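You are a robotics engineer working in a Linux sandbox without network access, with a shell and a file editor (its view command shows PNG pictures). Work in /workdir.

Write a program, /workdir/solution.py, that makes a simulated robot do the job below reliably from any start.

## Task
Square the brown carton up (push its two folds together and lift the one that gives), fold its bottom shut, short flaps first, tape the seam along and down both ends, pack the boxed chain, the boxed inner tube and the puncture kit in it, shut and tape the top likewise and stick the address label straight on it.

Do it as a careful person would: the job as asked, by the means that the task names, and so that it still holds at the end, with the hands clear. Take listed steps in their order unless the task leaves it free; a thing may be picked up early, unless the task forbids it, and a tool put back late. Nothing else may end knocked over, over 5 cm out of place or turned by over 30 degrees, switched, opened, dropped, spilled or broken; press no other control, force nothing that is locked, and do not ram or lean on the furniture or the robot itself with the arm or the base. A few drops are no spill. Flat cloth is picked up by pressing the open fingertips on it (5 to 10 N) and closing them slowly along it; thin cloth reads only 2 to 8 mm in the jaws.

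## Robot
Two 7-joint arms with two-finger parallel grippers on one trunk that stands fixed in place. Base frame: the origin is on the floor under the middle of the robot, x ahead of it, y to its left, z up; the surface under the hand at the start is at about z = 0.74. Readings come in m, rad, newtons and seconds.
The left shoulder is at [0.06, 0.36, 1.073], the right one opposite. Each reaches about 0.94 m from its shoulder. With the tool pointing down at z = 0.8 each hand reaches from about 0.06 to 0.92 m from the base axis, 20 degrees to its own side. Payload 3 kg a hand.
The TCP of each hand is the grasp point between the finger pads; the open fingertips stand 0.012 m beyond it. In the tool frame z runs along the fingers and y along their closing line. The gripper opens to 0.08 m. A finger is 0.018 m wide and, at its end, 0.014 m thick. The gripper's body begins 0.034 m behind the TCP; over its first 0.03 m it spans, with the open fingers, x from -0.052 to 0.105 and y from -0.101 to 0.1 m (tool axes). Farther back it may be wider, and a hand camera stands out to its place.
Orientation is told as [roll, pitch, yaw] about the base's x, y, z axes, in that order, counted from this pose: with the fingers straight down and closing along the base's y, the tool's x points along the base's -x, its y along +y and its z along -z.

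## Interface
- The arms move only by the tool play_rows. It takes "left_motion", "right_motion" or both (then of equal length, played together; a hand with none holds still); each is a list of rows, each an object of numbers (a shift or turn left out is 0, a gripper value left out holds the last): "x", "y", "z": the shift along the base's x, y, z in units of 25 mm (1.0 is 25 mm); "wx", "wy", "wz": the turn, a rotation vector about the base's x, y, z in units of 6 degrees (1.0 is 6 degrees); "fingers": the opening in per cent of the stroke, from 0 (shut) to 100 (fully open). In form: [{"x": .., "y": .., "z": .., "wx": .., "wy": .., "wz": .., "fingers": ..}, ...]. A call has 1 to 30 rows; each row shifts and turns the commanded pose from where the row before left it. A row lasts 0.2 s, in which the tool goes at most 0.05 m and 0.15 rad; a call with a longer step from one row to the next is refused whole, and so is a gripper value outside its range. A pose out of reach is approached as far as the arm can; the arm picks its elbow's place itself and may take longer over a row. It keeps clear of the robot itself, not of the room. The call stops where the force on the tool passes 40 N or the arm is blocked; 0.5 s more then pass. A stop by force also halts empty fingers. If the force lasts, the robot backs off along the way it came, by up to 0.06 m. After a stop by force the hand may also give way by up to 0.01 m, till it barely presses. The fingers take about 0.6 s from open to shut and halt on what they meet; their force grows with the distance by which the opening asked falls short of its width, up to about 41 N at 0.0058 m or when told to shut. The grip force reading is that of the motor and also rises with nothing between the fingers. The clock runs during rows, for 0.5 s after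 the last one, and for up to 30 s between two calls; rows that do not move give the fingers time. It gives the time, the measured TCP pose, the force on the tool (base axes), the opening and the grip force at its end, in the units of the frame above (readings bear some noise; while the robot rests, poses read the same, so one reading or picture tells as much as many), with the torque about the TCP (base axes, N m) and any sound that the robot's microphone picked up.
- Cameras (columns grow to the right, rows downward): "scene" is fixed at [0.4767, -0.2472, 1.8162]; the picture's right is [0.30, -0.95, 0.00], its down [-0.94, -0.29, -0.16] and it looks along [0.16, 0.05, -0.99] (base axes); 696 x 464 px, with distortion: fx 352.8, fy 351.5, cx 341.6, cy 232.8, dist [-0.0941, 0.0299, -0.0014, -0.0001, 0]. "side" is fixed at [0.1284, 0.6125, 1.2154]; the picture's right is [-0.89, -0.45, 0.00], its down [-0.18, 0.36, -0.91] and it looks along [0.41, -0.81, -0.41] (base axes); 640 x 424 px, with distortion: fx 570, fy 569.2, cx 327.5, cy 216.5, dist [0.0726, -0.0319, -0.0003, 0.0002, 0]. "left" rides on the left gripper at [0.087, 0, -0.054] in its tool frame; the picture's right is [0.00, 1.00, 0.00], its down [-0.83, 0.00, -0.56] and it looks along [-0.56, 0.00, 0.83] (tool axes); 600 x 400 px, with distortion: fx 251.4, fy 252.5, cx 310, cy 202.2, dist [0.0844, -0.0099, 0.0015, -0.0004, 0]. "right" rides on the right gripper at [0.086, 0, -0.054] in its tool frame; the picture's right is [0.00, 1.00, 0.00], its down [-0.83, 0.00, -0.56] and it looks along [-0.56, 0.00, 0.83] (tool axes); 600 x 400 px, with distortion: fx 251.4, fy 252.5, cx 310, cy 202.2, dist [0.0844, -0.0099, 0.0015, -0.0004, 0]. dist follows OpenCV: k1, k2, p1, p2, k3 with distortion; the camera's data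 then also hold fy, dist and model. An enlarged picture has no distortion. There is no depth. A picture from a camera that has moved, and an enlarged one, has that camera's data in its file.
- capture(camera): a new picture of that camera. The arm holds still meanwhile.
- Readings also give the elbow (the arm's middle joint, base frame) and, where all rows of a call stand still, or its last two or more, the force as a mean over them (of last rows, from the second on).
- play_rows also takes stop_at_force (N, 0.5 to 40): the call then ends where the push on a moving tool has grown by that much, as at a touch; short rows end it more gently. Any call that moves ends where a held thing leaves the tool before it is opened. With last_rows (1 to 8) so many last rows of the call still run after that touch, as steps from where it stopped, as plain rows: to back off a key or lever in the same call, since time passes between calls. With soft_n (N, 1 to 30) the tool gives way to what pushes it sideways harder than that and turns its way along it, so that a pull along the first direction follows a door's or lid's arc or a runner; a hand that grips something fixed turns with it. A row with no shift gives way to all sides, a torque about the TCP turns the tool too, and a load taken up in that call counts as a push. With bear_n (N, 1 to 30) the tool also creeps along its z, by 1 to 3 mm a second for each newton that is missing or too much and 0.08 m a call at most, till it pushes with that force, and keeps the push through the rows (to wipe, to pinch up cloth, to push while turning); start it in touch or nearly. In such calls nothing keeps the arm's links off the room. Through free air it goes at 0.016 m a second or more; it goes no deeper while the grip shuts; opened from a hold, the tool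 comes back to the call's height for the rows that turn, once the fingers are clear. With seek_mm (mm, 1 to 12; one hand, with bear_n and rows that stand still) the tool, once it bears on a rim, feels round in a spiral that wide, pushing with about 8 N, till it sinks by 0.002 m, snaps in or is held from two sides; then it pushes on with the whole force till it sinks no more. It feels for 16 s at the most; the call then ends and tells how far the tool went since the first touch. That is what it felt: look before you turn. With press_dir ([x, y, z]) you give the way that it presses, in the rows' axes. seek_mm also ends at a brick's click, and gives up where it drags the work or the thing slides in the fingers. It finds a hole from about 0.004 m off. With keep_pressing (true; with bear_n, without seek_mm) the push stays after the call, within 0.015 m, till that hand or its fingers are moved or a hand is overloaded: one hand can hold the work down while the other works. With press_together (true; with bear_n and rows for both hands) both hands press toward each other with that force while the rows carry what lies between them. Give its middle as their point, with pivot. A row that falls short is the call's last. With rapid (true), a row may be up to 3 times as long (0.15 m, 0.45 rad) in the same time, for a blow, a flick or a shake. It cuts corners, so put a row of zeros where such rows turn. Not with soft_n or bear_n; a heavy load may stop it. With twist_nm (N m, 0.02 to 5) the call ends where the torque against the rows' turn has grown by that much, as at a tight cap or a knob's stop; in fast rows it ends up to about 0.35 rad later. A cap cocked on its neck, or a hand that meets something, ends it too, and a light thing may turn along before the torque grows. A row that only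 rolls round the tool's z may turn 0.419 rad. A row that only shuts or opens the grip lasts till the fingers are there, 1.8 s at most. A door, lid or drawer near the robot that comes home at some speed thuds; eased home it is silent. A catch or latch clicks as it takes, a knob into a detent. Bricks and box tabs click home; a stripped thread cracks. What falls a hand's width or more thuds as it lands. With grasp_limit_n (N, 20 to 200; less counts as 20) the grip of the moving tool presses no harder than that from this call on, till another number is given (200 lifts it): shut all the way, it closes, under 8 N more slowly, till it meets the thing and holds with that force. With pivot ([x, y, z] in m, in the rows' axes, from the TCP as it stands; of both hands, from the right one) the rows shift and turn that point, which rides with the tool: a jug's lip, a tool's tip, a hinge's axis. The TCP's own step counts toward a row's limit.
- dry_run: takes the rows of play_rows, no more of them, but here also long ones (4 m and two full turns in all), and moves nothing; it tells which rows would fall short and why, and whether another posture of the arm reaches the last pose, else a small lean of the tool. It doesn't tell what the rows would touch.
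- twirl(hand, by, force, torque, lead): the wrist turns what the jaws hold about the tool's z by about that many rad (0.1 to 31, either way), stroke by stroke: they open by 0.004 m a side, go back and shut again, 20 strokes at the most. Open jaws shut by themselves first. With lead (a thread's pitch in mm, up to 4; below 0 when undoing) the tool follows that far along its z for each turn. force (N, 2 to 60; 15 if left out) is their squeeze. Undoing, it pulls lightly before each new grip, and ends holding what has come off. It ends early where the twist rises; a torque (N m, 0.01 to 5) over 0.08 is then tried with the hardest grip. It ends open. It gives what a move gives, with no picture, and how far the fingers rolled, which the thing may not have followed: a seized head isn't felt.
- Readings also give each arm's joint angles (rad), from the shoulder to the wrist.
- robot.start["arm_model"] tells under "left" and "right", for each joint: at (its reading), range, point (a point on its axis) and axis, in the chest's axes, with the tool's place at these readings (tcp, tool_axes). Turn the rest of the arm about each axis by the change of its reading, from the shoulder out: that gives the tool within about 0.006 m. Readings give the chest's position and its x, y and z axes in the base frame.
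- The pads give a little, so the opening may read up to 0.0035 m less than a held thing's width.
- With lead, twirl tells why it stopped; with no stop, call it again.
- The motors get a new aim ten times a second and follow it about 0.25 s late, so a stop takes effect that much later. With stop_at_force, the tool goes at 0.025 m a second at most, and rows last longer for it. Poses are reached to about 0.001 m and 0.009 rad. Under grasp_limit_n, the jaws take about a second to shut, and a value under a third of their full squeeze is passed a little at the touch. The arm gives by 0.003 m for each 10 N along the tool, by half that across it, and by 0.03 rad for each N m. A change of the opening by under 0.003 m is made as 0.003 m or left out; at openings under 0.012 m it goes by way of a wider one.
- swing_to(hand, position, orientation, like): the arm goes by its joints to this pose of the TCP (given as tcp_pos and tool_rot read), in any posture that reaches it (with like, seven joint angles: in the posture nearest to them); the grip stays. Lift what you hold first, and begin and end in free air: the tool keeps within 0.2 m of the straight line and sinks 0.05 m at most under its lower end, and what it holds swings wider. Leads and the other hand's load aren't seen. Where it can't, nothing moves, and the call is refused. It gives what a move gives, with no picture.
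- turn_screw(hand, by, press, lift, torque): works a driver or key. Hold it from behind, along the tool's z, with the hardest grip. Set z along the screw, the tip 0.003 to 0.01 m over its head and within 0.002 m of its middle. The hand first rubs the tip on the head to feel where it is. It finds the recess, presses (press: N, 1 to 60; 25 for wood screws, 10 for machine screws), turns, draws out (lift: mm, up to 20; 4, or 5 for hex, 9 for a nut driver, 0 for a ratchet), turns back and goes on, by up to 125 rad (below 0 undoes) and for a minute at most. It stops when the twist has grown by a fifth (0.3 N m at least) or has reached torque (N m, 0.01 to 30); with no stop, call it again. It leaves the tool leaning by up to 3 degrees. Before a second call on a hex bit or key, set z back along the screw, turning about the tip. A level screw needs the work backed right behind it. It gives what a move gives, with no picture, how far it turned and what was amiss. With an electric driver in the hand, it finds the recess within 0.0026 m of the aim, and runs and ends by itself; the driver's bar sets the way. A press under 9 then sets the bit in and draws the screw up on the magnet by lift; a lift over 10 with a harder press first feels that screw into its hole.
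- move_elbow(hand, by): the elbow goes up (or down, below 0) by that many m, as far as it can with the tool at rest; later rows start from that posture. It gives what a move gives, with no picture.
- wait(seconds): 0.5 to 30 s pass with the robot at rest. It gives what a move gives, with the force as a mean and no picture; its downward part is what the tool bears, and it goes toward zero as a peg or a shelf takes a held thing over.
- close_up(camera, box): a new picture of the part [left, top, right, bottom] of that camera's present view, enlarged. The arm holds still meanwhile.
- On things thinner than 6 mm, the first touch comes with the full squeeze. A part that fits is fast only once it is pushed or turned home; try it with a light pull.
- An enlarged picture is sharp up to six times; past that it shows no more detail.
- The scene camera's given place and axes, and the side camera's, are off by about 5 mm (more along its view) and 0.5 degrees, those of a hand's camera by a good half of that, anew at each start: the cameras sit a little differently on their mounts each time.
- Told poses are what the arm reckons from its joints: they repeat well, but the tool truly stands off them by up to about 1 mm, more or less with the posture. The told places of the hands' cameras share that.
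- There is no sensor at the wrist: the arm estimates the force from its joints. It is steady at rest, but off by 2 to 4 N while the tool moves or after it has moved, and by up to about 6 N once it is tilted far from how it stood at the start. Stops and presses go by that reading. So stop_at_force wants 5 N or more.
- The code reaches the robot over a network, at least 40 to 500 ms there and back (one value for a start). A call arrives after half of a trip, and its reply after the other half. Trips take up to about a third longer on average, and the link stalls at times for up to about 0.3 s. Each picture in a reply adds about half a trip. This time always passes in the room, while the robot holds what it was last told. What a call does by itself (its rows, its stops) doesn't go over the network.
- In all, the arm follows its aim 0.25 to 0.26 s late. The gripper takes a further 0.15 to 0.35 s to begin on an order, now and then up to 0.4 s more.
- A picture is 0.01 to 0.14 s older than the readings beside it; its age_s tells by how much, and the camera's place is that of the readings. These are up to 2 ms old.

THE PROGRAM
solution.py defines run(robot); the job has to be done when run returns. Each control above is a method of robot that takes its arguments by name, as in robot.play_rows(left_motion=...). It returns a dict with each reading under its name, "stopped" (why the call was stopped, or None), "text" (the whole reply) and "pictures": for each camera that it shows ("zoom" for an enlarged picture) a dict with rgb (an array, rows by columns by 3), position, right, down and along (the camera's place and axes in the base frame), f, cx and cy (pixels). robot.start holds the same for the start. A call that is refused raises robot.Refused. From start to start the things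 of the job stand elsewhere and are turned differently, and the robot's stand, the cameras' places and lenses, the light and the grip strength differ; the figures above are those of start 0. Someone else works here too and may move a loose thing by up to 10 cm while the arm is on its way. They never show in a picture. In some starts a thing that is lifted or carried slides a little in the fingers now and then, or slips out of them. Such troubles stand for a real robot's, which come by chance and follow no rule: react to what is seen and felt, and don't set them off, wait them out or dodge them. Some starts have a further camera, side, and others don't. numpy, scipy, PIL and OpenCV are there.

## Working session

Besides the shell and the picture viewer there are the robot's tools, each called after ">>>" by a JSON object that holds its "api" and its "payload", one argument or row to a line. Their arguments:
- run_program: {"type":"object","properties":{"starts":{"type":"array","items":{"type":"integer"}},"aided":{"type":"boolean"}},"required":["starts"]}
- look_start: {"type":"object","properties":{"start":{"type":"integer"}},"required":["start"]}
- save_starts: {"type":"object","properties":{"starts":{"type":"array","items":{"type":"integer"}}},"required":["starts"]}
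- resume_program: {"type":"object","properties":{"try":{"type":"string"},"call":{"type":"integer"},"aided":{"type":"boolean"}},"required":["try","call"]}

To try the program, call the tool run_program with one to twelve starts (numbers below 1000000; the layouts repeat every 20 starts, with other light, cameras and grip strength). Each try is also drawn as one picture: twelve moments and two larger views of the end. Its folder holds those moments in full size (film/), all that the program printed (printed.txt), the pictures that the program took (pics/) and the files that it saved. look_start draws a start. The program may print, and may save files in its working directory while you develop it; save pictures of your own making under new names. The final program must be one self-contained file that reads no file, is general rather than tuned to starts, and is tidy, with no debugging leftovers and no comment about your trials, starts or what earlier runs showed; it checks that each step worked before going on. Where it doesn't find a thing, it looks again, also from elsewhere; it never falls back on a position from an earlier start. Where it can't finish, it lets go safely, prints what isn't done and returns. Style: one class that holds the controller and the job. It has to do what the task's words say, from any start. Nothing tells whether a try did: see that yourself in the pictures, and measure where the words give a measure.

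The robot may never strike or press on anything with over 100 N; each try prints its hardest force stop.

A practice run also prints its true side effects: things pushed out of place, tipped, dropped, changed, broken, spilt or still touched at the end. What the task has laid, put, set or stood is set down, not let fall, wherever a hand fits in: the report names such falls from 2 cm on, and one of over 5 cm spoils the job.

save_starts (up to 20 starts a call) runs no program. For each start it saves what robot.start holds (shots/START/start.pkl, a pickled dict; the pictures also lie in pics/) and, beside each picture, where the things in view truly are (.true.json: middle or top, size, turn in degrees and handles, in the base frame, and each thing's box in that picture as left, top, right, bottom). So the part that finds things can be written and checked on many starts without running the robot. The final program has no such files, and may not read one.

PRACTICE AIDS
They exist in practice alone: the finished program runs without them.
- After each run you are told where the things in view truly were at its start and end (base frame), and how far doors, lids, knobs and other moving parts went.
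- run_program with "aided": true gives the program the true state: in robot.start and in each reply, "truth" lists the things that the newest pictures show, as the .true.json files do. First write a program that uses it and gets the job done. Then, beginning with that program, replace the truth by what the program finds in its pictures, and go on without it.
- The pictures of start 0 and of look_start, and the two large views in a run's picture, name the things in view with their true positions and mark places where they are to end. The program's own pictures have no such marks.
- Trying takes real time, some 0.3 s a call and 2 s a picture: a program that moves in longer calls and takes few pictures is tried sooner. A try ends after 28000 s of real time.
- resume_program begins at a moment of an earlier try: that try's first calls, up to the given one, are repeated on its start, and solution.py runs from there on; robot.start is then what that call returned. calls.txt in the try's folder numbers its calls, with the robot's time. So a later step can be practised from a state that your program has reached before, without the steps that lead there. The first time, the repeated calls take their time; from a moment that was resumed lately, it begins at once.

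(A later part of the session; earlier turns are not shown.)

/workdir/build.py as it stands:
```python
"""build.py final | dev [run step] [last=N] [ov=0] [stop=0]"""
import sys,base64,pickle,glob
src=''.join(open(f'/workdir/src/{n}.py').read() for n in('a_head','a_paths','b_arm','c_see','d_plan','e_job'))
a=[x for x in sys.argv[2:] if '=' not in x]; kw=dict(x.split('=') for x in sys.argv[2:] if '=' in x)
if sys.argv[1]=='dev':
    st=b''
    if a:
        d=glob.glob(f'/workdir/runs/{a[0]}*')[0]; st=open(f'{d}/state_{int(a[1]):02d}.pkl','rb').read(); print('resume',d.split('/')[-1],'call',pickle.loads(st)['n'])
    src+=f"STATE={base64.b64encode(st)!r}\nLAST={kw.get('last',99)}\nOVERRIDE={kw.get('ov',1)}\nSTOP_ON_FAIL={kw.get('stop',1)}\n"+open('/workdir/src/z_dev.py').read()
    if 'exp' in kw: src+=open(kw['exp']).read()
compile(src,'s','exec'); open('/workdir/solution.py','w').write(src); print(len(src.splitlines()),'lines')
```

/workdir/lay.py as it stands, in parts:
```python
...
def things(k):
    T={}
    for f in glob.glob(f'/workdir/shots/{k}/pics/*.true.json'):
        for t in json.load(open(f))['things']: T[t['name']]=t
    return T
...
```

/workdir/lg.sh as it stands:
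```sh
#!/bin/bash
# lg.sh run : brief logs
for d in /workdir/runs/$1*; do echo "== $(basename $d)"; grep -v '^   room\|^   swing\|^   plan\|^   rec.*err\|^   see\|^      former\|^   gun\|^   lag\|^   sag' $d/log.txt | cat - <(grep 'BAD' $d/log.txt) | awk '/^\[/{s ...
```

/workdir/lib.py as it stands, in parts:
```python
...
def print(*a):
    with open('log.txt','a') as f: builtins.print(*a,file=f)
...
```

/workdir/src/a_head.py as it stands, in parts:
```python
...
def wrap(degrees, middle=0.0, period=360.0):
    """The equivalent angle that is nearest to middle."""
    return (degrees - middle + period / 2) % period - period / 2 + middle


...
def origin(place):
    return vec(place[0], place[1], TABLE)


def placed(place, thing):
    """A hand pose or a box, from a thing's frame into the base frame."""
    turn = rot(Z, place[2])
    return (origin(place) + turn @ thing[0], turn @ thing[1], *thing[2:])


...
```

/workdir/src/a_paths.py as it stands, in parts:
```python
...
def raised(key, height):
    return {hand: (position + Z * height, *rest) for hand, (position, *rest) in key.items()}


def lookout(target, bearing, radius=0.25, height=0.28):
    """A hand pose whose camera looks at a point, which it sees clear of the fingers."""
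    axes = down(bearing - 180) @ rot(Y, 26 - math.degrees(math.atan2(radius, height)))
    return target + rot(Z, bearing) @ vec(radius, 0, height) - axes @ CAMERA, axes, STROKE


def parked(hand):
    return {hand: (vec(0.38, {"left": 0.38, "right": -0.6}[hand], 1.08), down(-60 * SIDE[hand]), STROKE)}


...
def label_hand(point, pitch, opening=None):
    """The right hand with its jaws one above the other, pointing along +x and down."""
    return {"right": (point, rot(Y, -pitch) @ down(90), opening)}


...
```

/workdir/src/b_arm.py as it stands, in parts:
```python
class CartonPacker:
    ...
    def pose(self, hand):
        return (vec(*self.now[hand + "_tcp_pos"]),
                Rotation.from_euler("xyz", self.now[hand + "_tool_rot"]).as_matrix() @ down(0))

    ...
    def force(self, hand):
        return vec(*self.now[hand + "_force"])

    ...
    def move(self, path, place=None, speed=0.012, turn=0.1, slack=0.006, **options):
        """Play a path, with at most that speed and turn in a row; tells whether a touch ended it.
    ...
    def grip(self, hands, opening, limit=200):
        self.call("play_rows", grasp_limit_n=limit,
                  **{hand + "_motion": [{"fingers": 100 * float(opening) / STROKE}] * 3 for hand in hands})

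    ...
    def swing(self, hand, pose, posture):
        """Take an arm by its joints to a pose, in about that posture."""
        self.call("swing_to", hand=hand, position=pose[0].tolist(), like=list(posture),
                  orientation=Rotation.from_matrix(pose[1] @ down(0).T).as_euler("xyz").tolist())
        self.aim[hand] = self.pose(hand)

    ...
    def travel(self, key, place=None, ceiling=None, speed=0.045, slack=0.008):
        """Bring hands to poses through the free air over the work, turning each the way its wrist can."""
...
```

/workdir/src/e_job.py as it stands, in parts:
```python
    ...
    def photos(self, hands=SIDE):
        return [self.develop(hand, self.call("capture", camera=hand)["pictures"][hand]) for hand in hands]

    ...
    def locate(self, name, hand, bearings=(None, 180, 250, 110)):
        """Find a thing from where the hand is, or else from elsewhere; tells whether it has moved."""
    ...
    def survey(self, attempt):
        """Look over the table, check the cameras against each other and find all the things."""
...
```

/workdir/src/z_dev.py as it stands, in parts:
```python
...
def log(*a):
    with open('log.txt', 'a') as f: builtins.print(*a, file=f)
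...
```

View /workdir/v/a.png

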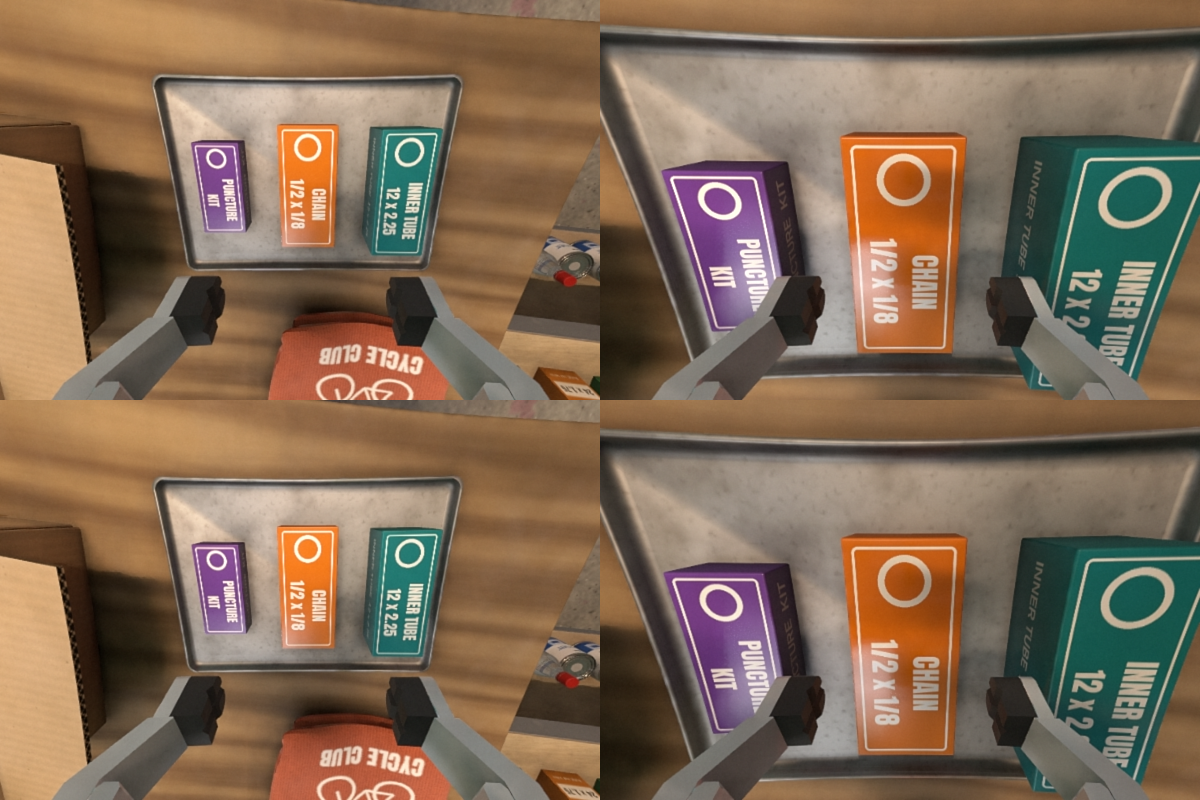

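>>> {"api": "resume_program", "payload": {
  "try": "075_start105",
  "call": 199,
  "aided": true
}}

```text
start 105: the program ran to its end; ended at 525 s after 2 calls; force stops 0; side effects: parcel tube is still touched; picture: runs/076_start105/film.png
truly, at the start (base frame, m): brown carton middle [0.452, -0.154, 0.742], turned -108.0 degrees; boxed chain middle [0.447, 0.174, 0.757], turned 6.0 degrees; brown carton inside top [0.414, -0.142, 0.818], turned -108.0 degrees; boxed inner tube middle [0.439, 0.253, 0.766], turned 6.0 degrees; puncture kit middle [0.455, 0.094, 0.756], turned 6.0 degrees; address label middle [0.68, -0.368, 0.815], turned -79.0 degrees; label feeder middle [0.705, -0.363, 0.777], turned -79.0 degrees; order tray middle [0.447, 0.174, 0.747], turned -84.0 degrees; brown carton back top flap middle [0.486, -0.323, 0.751], turned to 0.0 degrees (shut 90.0, open 0.0); folded orange t-shirt middle [0.71, 0.257, 0.771], turned -89.0 degrees; brown carton front top flap middle [0.532, -0.18, 0.742], turned to 0.0 degrees (shut 90.0, open 0.0); brown carton right top flap middle [0.472, -0.355, 0.744], turned to -0.0 degrees (shut 90.0, open 0.0); brown carton left top flap middle [0.539, -0.145, 0.748], turned to 0.0 degrees (shut 90.0, open 0.0); folded orange t-shirt middle [0.718, 0.262, 0.75], turned -91.0 degrees; brown carton back wall middle [0.406, -0.297, 0.751], turned to 178.0 degrees (shut 90.0, open 0.0); brown carton right wall middle [0.395, -0.331, 0.744], turned to 2.0 degrees (shut 90.0, open 0.0)
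truly, at the end (base frame, m): brown carton middle [0.527, -0.043, 0.787], turned -2.0 degrees; boxed chain middle [0.447, 0.174, 0.757], turned 6.0 degrees; brown carton inside top [0.524, -0.119, 0.748], turned -2.0 degrees; boxed inner tube middle [0.438, 0.254, 0.766], turned 6.0 degrees; puncture kit middle [0.455, 0.094, 0.756], turned 6.0 degrees; address label middle [0.68, -0.368, 0.815], turned -79.0 degrees; order tray middle [0.447, 0.174, 0.747], turned -84.0 degrees; brown carton front top flap middle [0.528, -0.005, 0.84], turned to -79.5 degrees (shut 90.0, open 0.0); brown carton front bottom flap middle [0.525, -0.081, 0.742], turned to 90.2 degrees (shut 90.0, open 0.0); folded orange t-shirt middle [0.71, 0.257, 0.771], turned -89.0 degrees; folded orange t-shirt middle [0.718, 0.262, 0.75], turned -91.0 degrees; brown carton left bottom flap middle [0.454, -0.115, 0.746], turned to 89.9 degrees (shut 90.0, open 0.0); brown carton left wall middle [0.415, -0.115, 0.787], turned to 87.4 degrees (shut 90.0, open 0.0); brown carton left top flap middle [0.415, -0.115, 0.867], turned to 0.0 degrees (shut 90.0, open 0.0); red tape gun middle [0.407, -0.565, 0.769], turned -86.0 degrees; brown carton right bottom flap middle [0.601, -0.124, 0.746], turned to 89.9 degrees (shut 90.0, open 0.0)
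truly, parts that move: brown carton back top flap turns from 90 (shut) to 0 (open) degrees: 0 at the start, -131.9 to 1.5 on the way, -79.2 at the end; brown carton front top flap turns from 90 (shut) to 0 (open) degrees: 0 at the start, -132.4 to 1.2 on the way, -79.5 at the end; brown carton right top flap turns from 90 (shut) to 0 (open) degrees: -0 at the start, -0 to 1.8 on the way, 1.3 at the end; brown carton left top flap turns from 90 (shut) to 0 (open) degrees: 0 at the start, 0 to 0 on the way, 0 at the end; brown carton back wall turns from 90 (shut) to 0 (open) degrees: 178 at the start, 45 to 178 on the way, 92.6 at the end; brown carton right wall turns from 90 (shut) to 0 (open) degrees: 2 at the start, 2 to 135 on the way, 87.4 at the end; brown carton right bottom flap turns from 90 (shut) to 0 (open) degrees: -0 at the start, -0 to 152.1 on the way, 89.9 at the end; brown carton back bottom flap turns from 90 (shut) to 0 (open) degrees: 0 at the start, -1.9 to 90.4 on the way, 90 at the end
time: 524.4
left_tcp_pos: [0.4477, 0.1746, 0.7701]
left_tool_rot: [0.003, 0.258, 0.105]
left_force: [-0.1, 1.1, 2.1]
left_torque: [-0.2, -0.15, -0.08]
left_finger_gap: 0.065
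left_gripper_force: 0.1
left_joint angles: [0.513, 0.398, -0.077, 2.436, 0.305, 0.553, 0.264]
left_elbow: [0.2361, 0.268, 1.332]
right_tcp_pos: [0.38, -0.599, 1.0801]
right_tool_rot: [-0.003, 0.002, 1.047]
right_force: [0.5, -1.1, -0.5]
right_torque: [0.1, 0.12, 0.05]
right_finger_gap: 0.0798
right_gripper_force: 0.1
right_joint angles: [-0.962, -0.485, 0.295, 2.517, 0.152, 1.093, -1.817]
right_elbow: [0.0351, -0.2831, 1.389]
left joints allow a turn about the tool's z of: [4.887, -2.269]
chest position: [-0.0, 0.0, 1.0729]
chest axes: [[1.0, 0.0, 0.0], [0.0, 1.0, 0.0], [0.0, 0.0, 1.0]]
stopped in row 3 (left hand): the force on the tool changed by as much as was asked; the commanded pose now lies on the row's line, 
boxed chain [0.447, 0.174, 0.757] 6.0 0
boxed inner tube [0.438, 0.254, 0.766] 6.0 0
puncture kit [0.455, 0.094, 0.756] 6.0 0
address label [0.68, -0.368, 0.815] -79.0 0
order tray [0.447, 0.174, 0.747] -84.0 0
folded orange t-shirt [0.71, 0.257, 0.771] -89.0 0
folded orange t-shirt [0.718, 0.262, 0.75] -91.0 0
red tape gun [0.407, -0.565, 0.769] -86.0 0
boxed chain [0.447, 0.174, 0.757] 6.0 0
boxed inner tube [0.438, 0.254, 0.766] 6.0 0
puncture kit [0.455, 0.094, 0.756] 6.0 0
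boxed chain [0.447, 0.174, 0.757] 6.0 0
boxed inner tube [0.438, 0.254, 0.766] 6.0 0
puncture kit [0.455, 0.094, 0.756] 6.0 0
```

```bash
cd /workdir; cat > solution.py <<'EOF'
def run(robot):
    t = robot.start["text"]
    print("\n".join(l for l in t.splitlines() if not l.startswith(("left", "chest")))[:900])
    for t in robot.start.get("truth") or []:
        if "label" in t["name"]: print(t)
    r = robot.capture(camera="right")
    r = robot.capture(camera="side")
    r = robot.capture(camera="scene")
EOF
```

```text
(no output)
```

>>> {"api": "resume_program", "payload": {
  "try": "075_start105",
  "call": 375,
  "aided": true
}}

```text
start 105: the program ran to its end; ended at 953 s after 3 calls; force stops 2, the hardest at 45 N; side effects: parcel label is still touched; picture: runs/077_start105/film.png
truly, at the start (base frame, m): brown carton middle [0.452, -0.154, 0.742], turned -108.0 degrees; boxed chain middle [0.447, 0.174, 0.757], turned 6.0 degrees; brown carton inside top [0.414, -0.142, 0.818], turned -108.0 degrees; boxed inner tube middle [0.439, 0.253, 0.766], turned 6.0 degrees; puncture kit middle [0.455, 0.094, 0.756], turned 6.0 degrees; address label middle [0.68, -0.368, 0.815], turned -79.0 degrees; label feeder middle [0.705, -0.363, 0.777], turned -79.0 degrees; order tray middle [0.447, 0.174, 0.747], turned -84.0 degrees; brown carton back top flap middle [0.486, -0.323, 0.751], turned to 0.0 degrees (shut 90.0, open 0.0); folded orange t-shirt middle [0.71, 0.257, 0.771], turned -89.0 degrees; brown carton front top flap middle [0.532, -0.18, 0.742], turned to 0.0 degrees (shut 90.0, open 0.0); brown carton right top flap middle [0.472, -0.355, 0.744], turned to -0.0 degrees (shut 90.0, open 0.0); brown carton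 left top flap middle [0.539, -0.145, 0.748], turned to 0.0 degrees (shut 90.0, open 0.0); folded orange t-shirt middle [0.718, 0.262, 0.75], turned -91.0 degrees; brown carton back wall middle [0.406, -0.297, 0.751], turned to 178.0 degrees (shut 90.0, open 0.0); brown carton right wall middle [0.395, -0.331, 0.744], turned to 2.0 degrees (shut 90.0, open 0.0)
truly, at the end (base frame, m): brown carton middle [0.617, -0.053, 0.787], turned -29.0 degrees; boxed chain middle [0.448, 0.194, 0.757], turned 12.0 degrees; brown carton inside top [0.58, -0.121, 0.748], turned -29.0 degrees; boxed inner tube middle [0.438, 0.256, 0.766], turned 8.0 degrees; puncture kit middle [0.455, 0.094, 0.756], turned 6.0 degrees; address label middle [0.685, -0.366, 0.838], turned -79.0 degrees; label feeder middle [0.706, -0.363, 0.777], turned -79.0 degrees; brown carton back top flap middle [0.53, -0.223, 0.84], turned to -78.8 degrees (shut 90.0, open 0.0); brown carton right top flap middle [0.68, -0.177, 0.867], turned to -0.3 degrees (shut 90.0, open 0.0); brown carton right wall middle [0.68, -0.177, 0.787], turned to 87.4 degrees (shut 90.0, open 0.0); brown carton back wall middle [0.548, -0.191, 0.787], turned to 92.6 degrees (shut 90.0, open 0.0); brown carton right bottom flap middle [0.646, -0.159, 0.746], turned to 89.8 degrees (shut 90.0, open 0.0); brown carton back bottom flap middle [0.566, -0.157, 0.742], turned to 90.1 degrees (shut 90.0, open 0.0); folded blue shorts middle [0.711, -0.66, 0.764], turned -89.0 degrees; folded blue shorts middle [0.717, -0.654, 0.748], turned -91.0 degrees; brown carton front bottom flap middle [0.598, -0.087, 0.742], turned to 90.1 degrees (shut 90.0, open 0.0)
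truly, parts that move: brown carton back top flap turns from 90 (shut) to 0 (open) degrees: 0 at the start, -79.2 to 0 on the way, -78.8 at the end; brown carton front top flap turns from 90 (shut) to 0 (open) degrees: 0 at the start, -79.5 to 0 on the way, -79.1 at the end; brown carton right top flap turns from 90 (shut) to 0 (open) degrees: -0 at the start, -2.5 to 1.7 on the way, -0.3 at the end; brown carton left top flap turns from 90 (shut) to 0 (open) degrees: 0 at the start, 0 to 0 on the way, 0 at the end; brown carton back wall turns from 90 (shut) to 0 (open) degrees: 178 at the start, 92.6 to 178 on the way, 92.6 at the end; brown carton right wall turns from 90 (shut) to 0 (open) degrees: 2 at the start, 2 to 87.4 on the way, 87.4 at the end; brown carton front bottom flap turns from 90 (shut) to 0 (open) degrees: 90.2 at the start, 90.1 to 90.2 on the way, 90.1 at the end; brown carton left bottom flap turns from 90 (shut) to 0 (open) degrees: 89.9 at the start, 89.8 to 89.9 on the way, 89.8 at the end
time: 952.0
right_tcp_pos: [0.637, -0.3759, 0.8434]
right_tool_rot: [-0.794, -0.002, 1.765]
right_force: [2.4, 0.2, 4.6]
right_mean force: [-0.57, -1.15, 2.17]
right_torque: [-0.05, -0.29, -0.16]
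right_finger_gap: 0.0003
right_gripper_force: 34.6
right_joint angles: [-1.295, 1.005, 1.079, 2.189, -2.466, 0.349, -0.094]
right_elbow: [0.2081, -0.617, 1.2089]
right joints allow a turn about the tool's z of: [2.793, -4.189]
stops so far: 3, the hardest at 45 N
{'name': 'address label', 'centre': [0.685, -0.366, 0.838], 'size': [0.076, 0.114, 0.0], 'yaw': -79.0, 'tilt': 39, 'foot_top_z': [0.815, 0.861]}
{'name': 'label feeder', 'centre': [0.706, -0.363, 0.777], 'size': [0.12, 0.118, 0.075], 'yaw': -79.0, 'tilt': 0, 'foot_top_z': [0.74, 0.815]}
```

```bash
cd /workdir; python3 - <<'EOF'
import glob
for d in sorted(glob.glob('runs/075_*')):
    L=[l.split() for l in open(d+'/calls.txt')]
    t=[float(l[1]) for l in L]; k=[l[3] for l in L]
    sw=[i for i in range(len(L)) if k[i]=='swing_to']
    print(d[-3:], 'swings',[(i+1,round(t[i]-t[i-1],1)) for i in sw], 'label', [[round(t[j]-t[j-1],1) for j in range(i+1,i+10)] for i in sw if i+10 in sw])
EOF
python3 build.py dev ov=0 stop=0
```

```text
100 swings [(135, 3.8), (156, 2.5), (321, 2.6), (336, 5.0), (346, 3.1)] label [[2.3, 2.6, 2.0, 4.4, 2.7, 5.0, 1.8, 2.5, 2.1]]
102 swings [(38, 2.1), (47, 3.7), (124, 2.0), (209, 2.5), (307, 2.2), (309, 2.4), (323, 4.9), (333, 3.5)] label [[2.1, 2.4, 1.6, 4.3, 2.6, 4.9, 2.0, 2.3, 2.0]]
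103 swings [(64, 2.0), (74, 4.9), (78, 3.9), (84, 1.8), (93, 2.1), (175, 2.3), (358, 2.6), (373, 3.5), (383, 2.8)] label [[1.8, 0.0, 0.2, 8.4, 1.3, 1.0, 1.0, 4.1, 0.8], [1.0, 2.9, 0.8, 3.9, 1.0, 0.1, 0.1, 4.9, 1.0], [2.0, 2.3, 1.8, 4.2, 2.8, 4.7, 1.4, 2.2, 1.7]]
104 swings [(51, 1.3), (137, 2.1), (158, 2.7), (337, 4.3), (347, 4.2)] label [[2.0, 2.3, 1.8, 4.2, 2.2, 4.8, 2.4, 2.3, 1.8]]
105 swings [(51, 1.4), (137, 2.1), (169, 5.0), (357, 2.2), (372, 4.0), (382, 2.5), (401, 4.1), (411, 2.5)] label [[2.1, 2.5, 1.4, 4.3, 2.5, 4.9, 1.3, 2.3, 1.9], [2.2, 2.5, 1.7, 4.3, 2.6, 4.9, 1.7, 2.3, 2.1]]
108 swings [(243, 2.6), (249, 2.5), (313, 3.6), (328, 3.4), (338, 3.6)] label [[2.1, 2.5, 1.9, 4.3, 2.5, 4.9, 2.5, 2.3, 1.9]]
109 swings [(46, 1.2), (174, 2.9), (339, 3.6), (354, 3.8), (364, 4.2), (367, 4.5)] label [[2.3, 2.6, 1.9, 4.4, 2.5, 5.2, 1.6, 2.5, 2.0]]
111 swings [(59, 1.3), (290, 2.9), (329, 3.3), (344, 4.7), (354, 4.3)] label [[2.6, 2.8, 2.1, 4.6, 3.3, 5.4, 2.4, 2.7, 2.2]]
115 swings [(130, 2.7), (151, 4.8), (374, 4.7), (384, 3.6)] label [[2.2, 2.7, 2.1, 4.5, 2.5, 5.1, 2.0, 2.5, 2.2]]
117 swings [(151, 3.0), (335, 2.0), (337, 2.2), (352, 5.1), (362, 3.3)] label [[2.1, 2.4, 1.5, 4.3, 3.1, 4.7, 1.6, 2.1, 1.8]]
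1899 lines
```

>>> {"api": "run_program", "payload": {
  "starts": [105,125],
  "aided": true
}}

```text
start 105: the program ran to its end; ended at 1103 s after 449 calls; force stops 0; side effects: none; picture: runs/078_start105/film.png
truly, at the start (base frame, m): brown carton middle [0.452, -0.154, 0.742], turned -108.0 degrees; boxed chain middle [0.447, 0.174, 0.757], turned 6.0 degrees; brown carton inside top [0.414, -0.142, 0.818], turned -108.0 degrees; boxed inner tube middle [0.439, 0.253, 0.766], turned 6.0 degrees; puncture kit middle [0.455, 0.094, 0.756], turned 6.0 degrees; address label middle [0.68, -0.368, 0.815], turned -79.0 degrees; label feeder middle [0.705, -0.363, 0.777], turned -79.0 degrees; order tray middle [0.447, 0.174, 0.747], turned -84.0 degrees; brown carton back top flap middle [0.486, -0.323, 0.751], turned to 0.0 degrees (shut 90.0, open 0.0); folded orange t-shirt middle [0.71, 0.257, 0.771], turned -89.0 degrees; brown carton front top flap middle [0.532, -0.18, 0.742], turned to 0.0 degrees (shut 90.0, open 0.0); brown carton right top flap middle [0.472, -0.355, 0.744], turned to -0.0 degrees (shut 90.0, open 0.0); brown carton left top flap middle [0.539, -0.145, 0.748], turned to 0.0 degrees (shut 90.0, open 0.0); folded orange t-shirt middle [0.718, 0.262, 0.75], turned -91.0 degrees; brown carton back wall middle [0.406, -0.297, 0.751], turned to 178.0 degrees (shut 90.0, open 0.0); brown carton right wall middle [0.395, -0.331, 0.744], turned to 2.0 degrees (shut 90.0, open 0.0)
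truly, at the end (base frame, m): brown carton middle [0.64, -0.086, 0.787], turned -26.0 degrees; boxed chain middle [0.551, -0.13, 0.76], turned -117.0 degrees; brown carton inside top [0.606, -0.154, 0.748], turned -26.0 degrees; boxed inner tube middle [0.609, -0.154, 0.766], turned -117.0 degrees; puncture kit middle [0.605, -0.152, 0.8], turned -117.0 degrees; address label middle [0.596, -0.189, 0.835], turned -117.0 degrees; red tape gun middle [0.407, -0.566, 0.769], turned -87.0 degrees; order tray middle [0.447, 0.174, 0.747], turned -84.0 degrees
truly, parts that move: brown carton back top flap turns from 90 (shut) to 0 (open) degrees: 0 at the start, -133.7 to 90.3 on the way, 90.2 at the end; brown carton front top flap turns from 90 (shut) to 0 (open) degrees: 0 at the start, -130.5 to 90.3 on the way, 90.2 at the end; brown carton right top flap turns from 90 (shut) to 0 (open) degrees: -0 at the start, -0 to 129.7 on the way, 89.9 at the end; brown carton left top flap turns from 90 (shut) to 0 (open) degrees: 0 at the start, 0 to 130.7 on the way, 89.9 at the end; brown carton back wall turns from 90 (shut) to 0 (open) degrees: 178 at the start, 45 to 178 on the way, 91.7 at the end; brown carton right wall turns from 90 (shut) to 0 (open) degrees: 2 at the start, 2 to 135 on the way, 88.3 at the end; brown carton right bottom flap turns from 90 (shut) to 0 (open) degrees: -0 at the start, -0 to 150.7 on the way, 89.7 at the end; brown carton back bottom flap turns from 90 (shut) to 0 (open) degrees: 0 at the start, -1.9 to 90.3 on the way, 90 at the end
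The carton is packed, taped and labelled.

start 125: the program ran to its end; ended at 944 s after 377 calls; force stops 0; side effects: none; picture: runs/078_start125/film.png
truly, at the start (base frame, m): brown carton middle [0.452, -0.155, 0.742], turned -108.0 degrees; boxed chain middle [0.447, 0.173, 0.757], turned 6.0 degrees; brown carton inside top [0.414, -0.142, 0.818], turned -108.0 degrees; boxed inner tube middle [0.439, 0.253, 0.766], turned 6.0 degrees; puncture kit middle [0.455, 0.094, 0.756], turned 6.0 degrees; address label middle [0.68, -0.368, 0.815], turned -79.0 degrees; brown carton back top flap middle [0.486, -0.323, 0.751], turned to 0.0 degrees (shut 90.0, open 0.0); brown carton front top flap middle [0.532, -0.18, 0.742], turned to 0.0 degrees (shut 90.0, open 0.0); label feeder middle [0.705, -0.364, 0.777], turned -79.0 degrees; brown carton back wall middle [0.406, -0.297, 0.751], turned to 178.0 degrees (shut 90.0, open 0.0); brown carton left top flap middle [0.538, -0.145, 0.748], turned to 0.0 degrees (shut 90.0, open 0.0); brown carton left wall middle [0.462, -0.121, 0.748], turned to 2.0 degrees (shut 90.0, open 0.0); folded orange t-shirt middle [0.71, 0.257, 0.771], turned -89.0 degrees; brown carton back bottom flap middle [0.326, -0.272, 0.751], turned to 0.0 degrees (shut 90.0, open 0.0); folded orange t-shirt middle [0.718, 0.262, 0.75], turned -91.0 degrees; brown carton front bottom flap middle [0.372, -0.129, 0.742], turned to 0.0 degrees (shut 90.0, open 0.0)
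truly, at the end (base frame, m): brown carton middle [0.639, -0.081, 0.787], turned -25.0 degrees; boxed chain middle [0.552, -0.122, 0.76], turned -116.0 degrees; brown carton inside top [0.606, -0.151, 0.748], turned -25.0 degrees; boxed inner tube middle [0.613, -0.15, 0.766], turned -116.0 degrees; puncture kit middle [0.611, -0.149, 0.8], turned -116.0 degrees; address label middle [0.598, -0.187, 0.835], turned -115.0 degrees; red tape gun middle [0.408, -0.567, 0.769], turned -86.0 degrees; order tray middle [0.447, 0.173, 0.747], turned -84.0 degrees
truly, parts that move: brown carton back top flap turns from 90 (shut) to 0 (open) degrees: 0 at the start, -133 to 90.3 on the way, 90.2 at the end; brown carton front top flap turns from 90 (shut) to 0 (open) degrees: 0 at the start, -130.7 to 90.3 on the way, 90.3 at the end; brown carton back wall turns from 90 (shut) to 0 (open) degrees: 178 at the start, 45 to 178 on the way, 91.7 at the end; brown carton left top flap turns from 90 (shut) to 0 (open) degrees: 0 at the start, 0 to 129.2 on the way, 90 at the end; brown carton left wall turns from 90 (shut) to 0 (open) degrees: 2 at the start, 2 to 135 on the way, 88.3 at the end; brown carton back bottom flap turns from 90 (shut) to 0 (open) degrees: 0 at the start, -1.9 to 90.3 on the way, 90 at the end; brown carton front bottom flap turns from 90 (shut) to 0 (open) degrees: 0 at the start, 0 to 90.3 on the way, 90 at the end; brown carton right top flap turns from 90 (shut) to 0 (open) degrees: -0 at the start, -0.1 to 131 on the way, 90 at the end
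The carton is packed, taped and labelled.
```

```bash
cd /workdir; ./lg.sh 078 170 | grep -v "packed True\|tape True"; for s in 105 125; do grep "lay_label" runs/078_start$s/trace.txt | cut -c1-150; done
```

```text
== 078_start105
[10] stop call 199 gently: stopped in row 3 (left hand): the force on the tool changed by as much as was asked; the commanded pose now lies on the row's line
[10] FAIL a hand met something in its way ['__call__:1770', 'f:1886', 'pack:1610', 'put_in:1620', 'take:1391', 'gently:627']
[10] packed False (array([-94., 286., 17.]), 9, 0)
[10] stop call 222 gently: stopped in row 3 (left hand): the force on the tool changed by as much as was asked; the commanded pose now lies on the row's line
[10] FAIL a hand met something in its way ['__call__:1770', 'f:1886', 'pack:1610', 'put_in:1620', 'take:1391', 'gently:627']
[10] packed False (array([-94., 286., 17.]), 9, 0)
[10] stop call 245 gently: stopped in row 3 (left hand): the force on the tool changed by as much as was asked; the commanded pose now lies on the row's line
[10] FAIL a hand met something in its way ['__call__:1770', 'f:1886', 'pack:1610', 'put_in:1620', 'take:1391', 'gently:627']
[10] packed False (array([-93., 287., 17.]), 9, 0)
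[12] ~moved boxed chain [0.456, -0.116, 0.768] y-95.0 -> [0.552, -0.126, 0.767] y-116.0 t0 call 312
[12] ~moved boxed inner tube [0.519, -0.119, 0.775] y-95.0 -> [0.609, -0.151, 0.774] y-116.0 t0 call 312
[12] ~moved puncture kit [0.455, 0.094, 0.756] y6.0 -> [0.459, 0.154, 0.756] y5.0 t0 call 323
[12] ~moved puncture kit [0.459, 0.154, 0.756] y5.0 -> [0.46, 0.168, 0.756] y5.0 t0 call 324
[12] NOT staying puncture kit
[17] label (array([ 5., -36.]), np.float64(-0.6)) [0.596, -0.189, 0.835] -117.0 0
[17] label (array([ 5., -37.]), np.float64(-0.6)) [0.596, -0.189, 0.835] -117.0 0
[17] END call 449 t1103 real 2376
[17] see[229] upright r0.018 (0.526,-0.117,-3.0) [ 1 -10 -80 -79 0] q0.36 dguess [ 0 -1 0] | err [-1.4 0.7 -0. ] true [ 0. 1. -80. -78. -3.] BAD 10s
[17] see[252] upright r0.018 (0.526,-0.116,-3.1) [ 2 -11 -79 -78 0] q0.35 dguess [0 1 0] | err [-1.4 1.4 -0.1] true [ 0. 1. -80. -78. -3.] BAD 11s
== 078_start125
[12] ~moved boxed chain [0.47, -0.109, 0.765] y-97.0 -> [0.553, -0.118, 0.765] y-115.0 t0 call 248
[12] ~moved boxed inner tube [0.537, -0.116, 0.772] y-97.0 -> [0.615, -0.146, 0.772] y-115.0 t0 call 248
[17] label (array([ 4., -37.]), np.float64(0.0)) [0.598, -0.187, 0.835] -115.0 0
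[17] label (array([ 5., -38.]), np.float64(0.0)) [0.598, -0.187, 0.835] -115.0 0
[17] END call 377 t944 real 2066
[17] see[92] inverted r0.018 (0.644,-0.078,-4.3) [92 92 36 52 0] q0.34 dguess [0 1 0] | err [ 0.3 1. -0.3] true [90. 91. 52. 52. -2.] BAD 5s
422 t1035/2242 play_rows travel lay_label l p[0.381 0.38  1.08 ] F[0.0, 0.8, 0.3] g0.0801 q[ 0.09 -0.75 -0.14  2.71 -0.1   1.17 -1.01] r p[ 0.68  -0.3
423 t1036/2244 play_rows travel lay_label l p[0.381 0.38  1.08 ] F[0.1, 0.8, 0.4] g0.0801 q[ 0.09 -0.75 -0.14  2.71 -0.11  1.17 -1.01] r p[ 0.68  -0.3
424 t0/2245 capture locate lay_label bB90 bT90 bW92 fB90 fT90 lT90 rB90 rT90 rW88 [('rton', [0.639, -0.086, 0.787], -26.0, 90)]
425 t1041/2251 swing_to lay_label stick_label r p[ 0.606 -0.382  1.004] F[1.6, -1.2, -1.2] g0.0798 q[-1.53  0.34  1.28  2.33 -1.92 -0.07 -0.2 ] bB90 b
426 t1043/2254 play_rows lay_label stick_label r p[ 0.607 -0.381  0.845] F[1.9, -1.2, 0.1] g0.0398 q[-1.38  0.98  1.11  2.28 -2.5   0.36 -0.06] bB90 b
427 t1046/2258 play_rows lay_label stick_label r p[ 0.635 -0.376  0.841] F[-4.4, -3.1, -0.6] g0.0403 q[-1.29  1.    1.07  2.19 -2.45  0.35 -0.1 ] bB90
428 t1047/2260 play_rows lay_label stick_label r p[ 0.638 -0.375  0.843] F[2.9, 0.5, 4.5] g0.0003 q[-1.3   1.01  1.08  2.19 -2.48  0.36 -0.09] bB90 bT
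429 t1052/2269 play_rows lay_label stick_label r p[ 0.647 -0.374  0.971] F[1.1, -0.8, -1.5] g0.0003 q[-1.35  0.59  1.18  2.23 -1.97  0.12 -0.27] bB90 
430 t1054/2274 play_rows lay_label stick_label r p[ 0.561 -0.172  0.956] F[1.2, -2.5, -0.4] g0.0003 q[-0.97  0.35  1.44  2.38 -1.38  0.82  0.36] bB90 
431 t1059/2286 play_rows lay_label stick_label r p[ 0.548 -0.164  0.86 ] F[0.0, -5.0, 7.2] g0.0003 q[-0.47  0.55  1.03  2.42 -1.96  1.16  0.91] bB90 b
432 t1061/2291 play_rows lay_label stick_label r p[ 0.548 -0.164  0.86 ] F[3.2, -4.4, 0.2] g0.0122 q[-0.47  0.55  1.03  2.42 -1.96  1.16  0.9 ] bB90 b
433 t1064/2323 play_rows lay_label stick_label r p[ 0.514 -0.148  0.861] F[2.8, -2.4, -0.6] g0.0122 q[-0.44  0.51  1.07  2.48 -1.9   1.2   0.96] bB90 
434 t1066/2325 play_rows step lay_label r p[ 0.513 -0.147  1.031] F[2.7, -2.0, -1.1] g0.0122 q[-0.5  -0.38  1.06  2.55 -1.12  0.55  0.43] bB90 bT90 bW
435 t1068/2327 swing_to lay_label stick_label r p[ 0.566 -0.246  1.02 ] F[-0.9, -1.4, -0.1] g0.0122 q[-0.69 -0.04  0.91  2.24  0.04  0.93 -0.39] bB90 
350 t877/1937 play_rows travel lay_label l p[0.379 0.38  1.08 ] F[1.1, 1.5, 1.3] g0.0798 q[ 0.08 -0.75 -0.13  2.72 -0.1   1.18 -1.02] r p[ 0.68  -0.36
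351 t878/1938 play_rows travel lay_label l p[0.379 0.38  1.08 ] F[1.2, 1.0, 1.5] g0.0798 q[ 0.08 -0.75 -0.13  2.72 -0.1   1.17 -1.02] r p[ 0.681 -0.36
352 t0/1939 capture locate lay_label bB90 bT90 bW92 fB90 fT90 lT90 rT90 rW88 [('rton', [0.639, -0.081, 0.787], -25.0, 90)]
353 t882/1946 swing_to lay_label stick_label r p[ 0.605 -0.381  1.005] F[0.3, 1.1, 0.7] g0.0798 q[-1.55  0.35  1.3   2.33 -1.95 -0.06 -0.17] bB90 bT90
354 t884/1950 play_rows lay_label stick_label r p[ 0.606 -0.38   0.845] F[0.7, 1.5, 0.4] g0.0398 q[-1.38  0.97  1.11  2.29 -2.51  0.36 -0.04] bB90 bT9
355 t887/1954 play_rows lay_label stick_label r p[ 0.634 -0.376  0.842] F[-7.0, 0.1, -0.2] g0.0406 q[-1.29  0.99  1.07  2.2  -2.45  0.35 -0.08] bB90 b
356 t889/1959 play_rows lay_label stick_label r p[ 0.636 -0.374  0.843] F[-1.0, 2.2, 6.8] g0.0005 q[-1.28  0.99  1.07  2.19 -2.46  0.35 -0.08] bB90 bT
357 t893/1970 play_rows lay_label stick_label r p[ 0.646 -0.374  0.971] F[-0.8, 0.7, -0.9] g0.0003 q[-1.34  0.57  1.16  2.23 -1.96  0.1  -0.26] bB90 b
358 t896/1976 play_rows lay_label stick_label r p[ 0.561 -0.168  0.956] F[0.8, 0.4, 0.0] g0.0003 q[-0.98  0.35  1.44  2.38 -1.39  0.79  0.34] bB90 bT9
359 t900/1990 play_rows lay_label stick_label r p[ 0.549 -0.161  0.86 ] F[0.9, 2.6, 4.3] g0.0003 q[-0.46  0.54  1.02  2.42 -1.98  1.15  0.91] bB90 bT9
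360 t902/1995 play_rows lay_label stick_label r p[ 0.548 -0.162  0.859] F[0.2, 3.8, 2.3] g0.0122 q[-0.47  0.54  1.02  2.42 -1.98  1.14  0.91] bB90 bT9
361 t904/2000 play_rows lay_label stick_label r p[ 0.513 -0.146  0.861] F[2.2, 0.8, 1.4] g0.0122 q[-0.45  0.52  1.08  2.48 -1.92  1.19  0.95] bB90 bT9
362 t906/2003 play_rows step lay_label r p[ 0.513 -0.145  1.031] F[0.3, 1.0, -0.6] g0.0122 q[-0.49 -0.38  1.04  2.55 -1.14  0.51  0.43] bB90 bT90 bW92
363 t909/2007 swing_to lay_label stick_label r p[ 0.568 -0.242  1.02 ] F[0.1, 1.3, 0.3] g0.0122 q[-0.62 -0.03  0.85  2.23  0.03  0.93 -0.4 ] bB90 bT90
```

```bash
cd /workdir; for d in runs/072_* runs/070_*; do grep "lay_label" $d/trace.txt | grep -A4 "swing_to" | sed -n '3,4p' | sed 's/.* r p/p/; s/ q\[.*//' | tr '\n' ' '; echo; done
```

```text
p[ 0.783 -0.333  0.84 ] F[-7.6, 2.0, 1.2] g0.0405 p[ 0.786 -0.333  0.844] F[0.4, 0.5, 4.5] g0.0001 
p[ 0.791 -0.334  0.841] F[-7.0, -1.0, 3.5] g0.0405 p[ 0.794 -0.335  0.841] F[0.8, -1.8, 2.0] g0.0003 
p[ 0.809 -0.406  0.841] F[-6.8, 1.2, -0.6] g0.0407 p[ 0.813 -0.405  0.844] F[0.9, 2.0, 3.5] g0.0004 
p[ 0.75  -0.343  0.84 ] F[-7.1, -0.3, -1.2] g0.0405 p[ 0.751 -0.343  0.842] F[-4.2, -0.5, 0.9] g0.0003 
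p[ 0.626 -0.344  0.841] F[-3.0, 1.0, -0.7] g0.04 p[ 0.625 -0.344  0.842] F[-5.3, 1.9, 5.4] g0.0003 
p[ 0.728 -0.437  0.84 ] F[-2.7, -0.9, -2.3] g0.0404 p[ 0.73  -0.436  0.841] F[1.4, 1.3, -2.6] g0.0004 
p[ 0.697 -0.299  0.841] F[-5.5, -0.9, -0.1] g0.0405 p[ 0.7   -0.299  0.844] F[-1.7, -0.6, 5.2] g0.0 
p[ 0.654 -0.46   0.841] F[-7.2, -3.2, -1.6] g0.0405 p[ 0.656 -0.458  0.841] F[-1.5, -1.5, -1.7] g0.0003 
p[ 0.674 -0.24   0.841] F[-5.8, 2.4, -1.2] g0.0402 p[ 0.677 -0.242  0.844] F[-0.6, -1.4, 5.1] g0.0003 
p[ 0.779 -0.311  0.841] F[-9.1, -2.2, -0.1] g0.0405 p[ 0.783 -0.31   0.844] F[-1.4, -0.3, 3.5] g0.0005 
p[ 0.676 -0.424  0.84 ] F[-7.4, 2.5, 0.3] g0.0408 p[ 0.679 -0.422  0.843] F[-0.3, 3.8, 6.5] g0.0005 
p[ 0.704 -0.367  0.84 ] F[0.2, -2.8, 0.2] g0.0399 p[ 0.703 -0.367  0.841] F[-1.7, -2.5, 0.7] g0.0003 
p[ 0.762 -0.306  0.841] F[-10.7, 1.2, 2.6] g0.0405 p[ 0.765 -0.307  0.841] F[-4.1, 1.2, 1.8] g0.0005 
p[ 0.71  -0.344  0.84 ] F[-8.3, 0.2, -1.5] g0.0403 p[ 0.715 -0.344  0.844] F[0.2, 0.4, 5.2] g0.0003 
p[ 0.636 -0.376  0.841] F[-7.0, -4.0, -1.6] g0.0404 p[ 0.64  -0.376  0.843] F[1.7, -2.4, 1.1] g0.0002 
p[ 0.697 -0.229  0.841] F[-4.1, -0.4, -0.4] g0.0403 p[ 0.7   -0.229  0.843] F[-1.6, 1.2, 3.4] g0.0002 

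p[ 0.728 -0.302  0.841] F[-6.5, -4.3, 0.4] g0.0406 p[ 0.731 -0.301  0.843] F[-0.1, -0.1, 4.6] g0.0006 
p[ 0.707 -0.431  0.84 ] F[-7.9, -2.0, 4.6] g0.0406 p[ 0.709 -0.43   0.841] F[-0.5, 2.4, 3.6] g0.0003 
p[ 0.794 -0.357  0.843] F[-5.6, 0.7, 3.3] g0.0406 p[ 0.798 -0.356  0.844] F[3.9, 0.9, 4.3] g0.0004 
```

```bash
cd /workdir; cat > exp_lab.py <<'EOF'
PEELS = {
 'old': ((-0.0177, 0.0297, 0.04), (0.0035, 0.0085, 0.04), (0.0125, 0.0255, 0.04)),
 'new': ((-0.0177, 0.0297, 0.04), (0.0035, 0.0085, 0.04), (0.009, 0.006, 0.026), (0.009, 0.016, 0.026), (0.0125, 0.0255, 0.026))}
def experiment(d):
    d.survey(0)
    edge = vec(-LABEL[0] / 2, 0, LABEL_HEIGHT)
    peel = [label_hand(edge + vec(x, 0, z), 45, o) for x, z, o in PEELS[WHICH]]
    target = origin(d.things[LABEL_NAME]) + Z * LABEL_HEIGHT
    d.travel({"right": lookout(target, 200, 0.08, 0.22)} | parked("left"), ceiling=0.13, slack=0.1)
    d.locate(LABEL_NAME, "right")
    P = d.things[LABEL_NAME]
    d.swing("right", placed(P, raised(peel[0], 0.16)["right"]), WITH_LABEL)
    d.move(peel[:1], P, 0.025)
    def show(w):
        t = d.truth.get('address label', {})
        log(w, np.round(d.force('right') @ rot(Z, P[2]), 1), 'gap', d.gap('right'), 'lag', np.round((d.pose('right')[0] - d.aim['right'][0]) @ rot(Z, P[2]) * 1000, 1), t.get('centre'), t.get('tilt'), d.now['stopped'])
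    show('k0')
    for i, k in enumerate(peel[1:]):
        d.move([k], P, 0.006); show(f'k{i+1}')
    for o in (0.034, 0.028, 0.022, 0.016, 0):
        if o < d.gap('right') - 0.003:
            d.grip(['right'], o); show(f'g{o}')
    d.move([{"right": (peel[-1]["right"][0] + shift, peel[-1]["right"][1], None)} for shift in (Z * 0.02, vec(0.01, 0, 0.06), vec(0.01, 0, 0.13))], P, 0.008)
    d.photos(['right']); show('up')
    t = d.truth.get('address label', {}); log('in hand', np.round((vec(*t['centre']) - d.pose('right')[0]) @ rot(Z, P[2]) * 1000, 1), wrap(t['yaw'] + 90 - P[2], 0, 180))
EOF
(echo "WHICH='old'"; cat exp_lab.py) > e_old.py; (echo "WHICH='new'"; cat exp_lab.py) > e_new.py; python3 build.py dev ov=0 exp=e_old.py
```

```text
1925 lines
```

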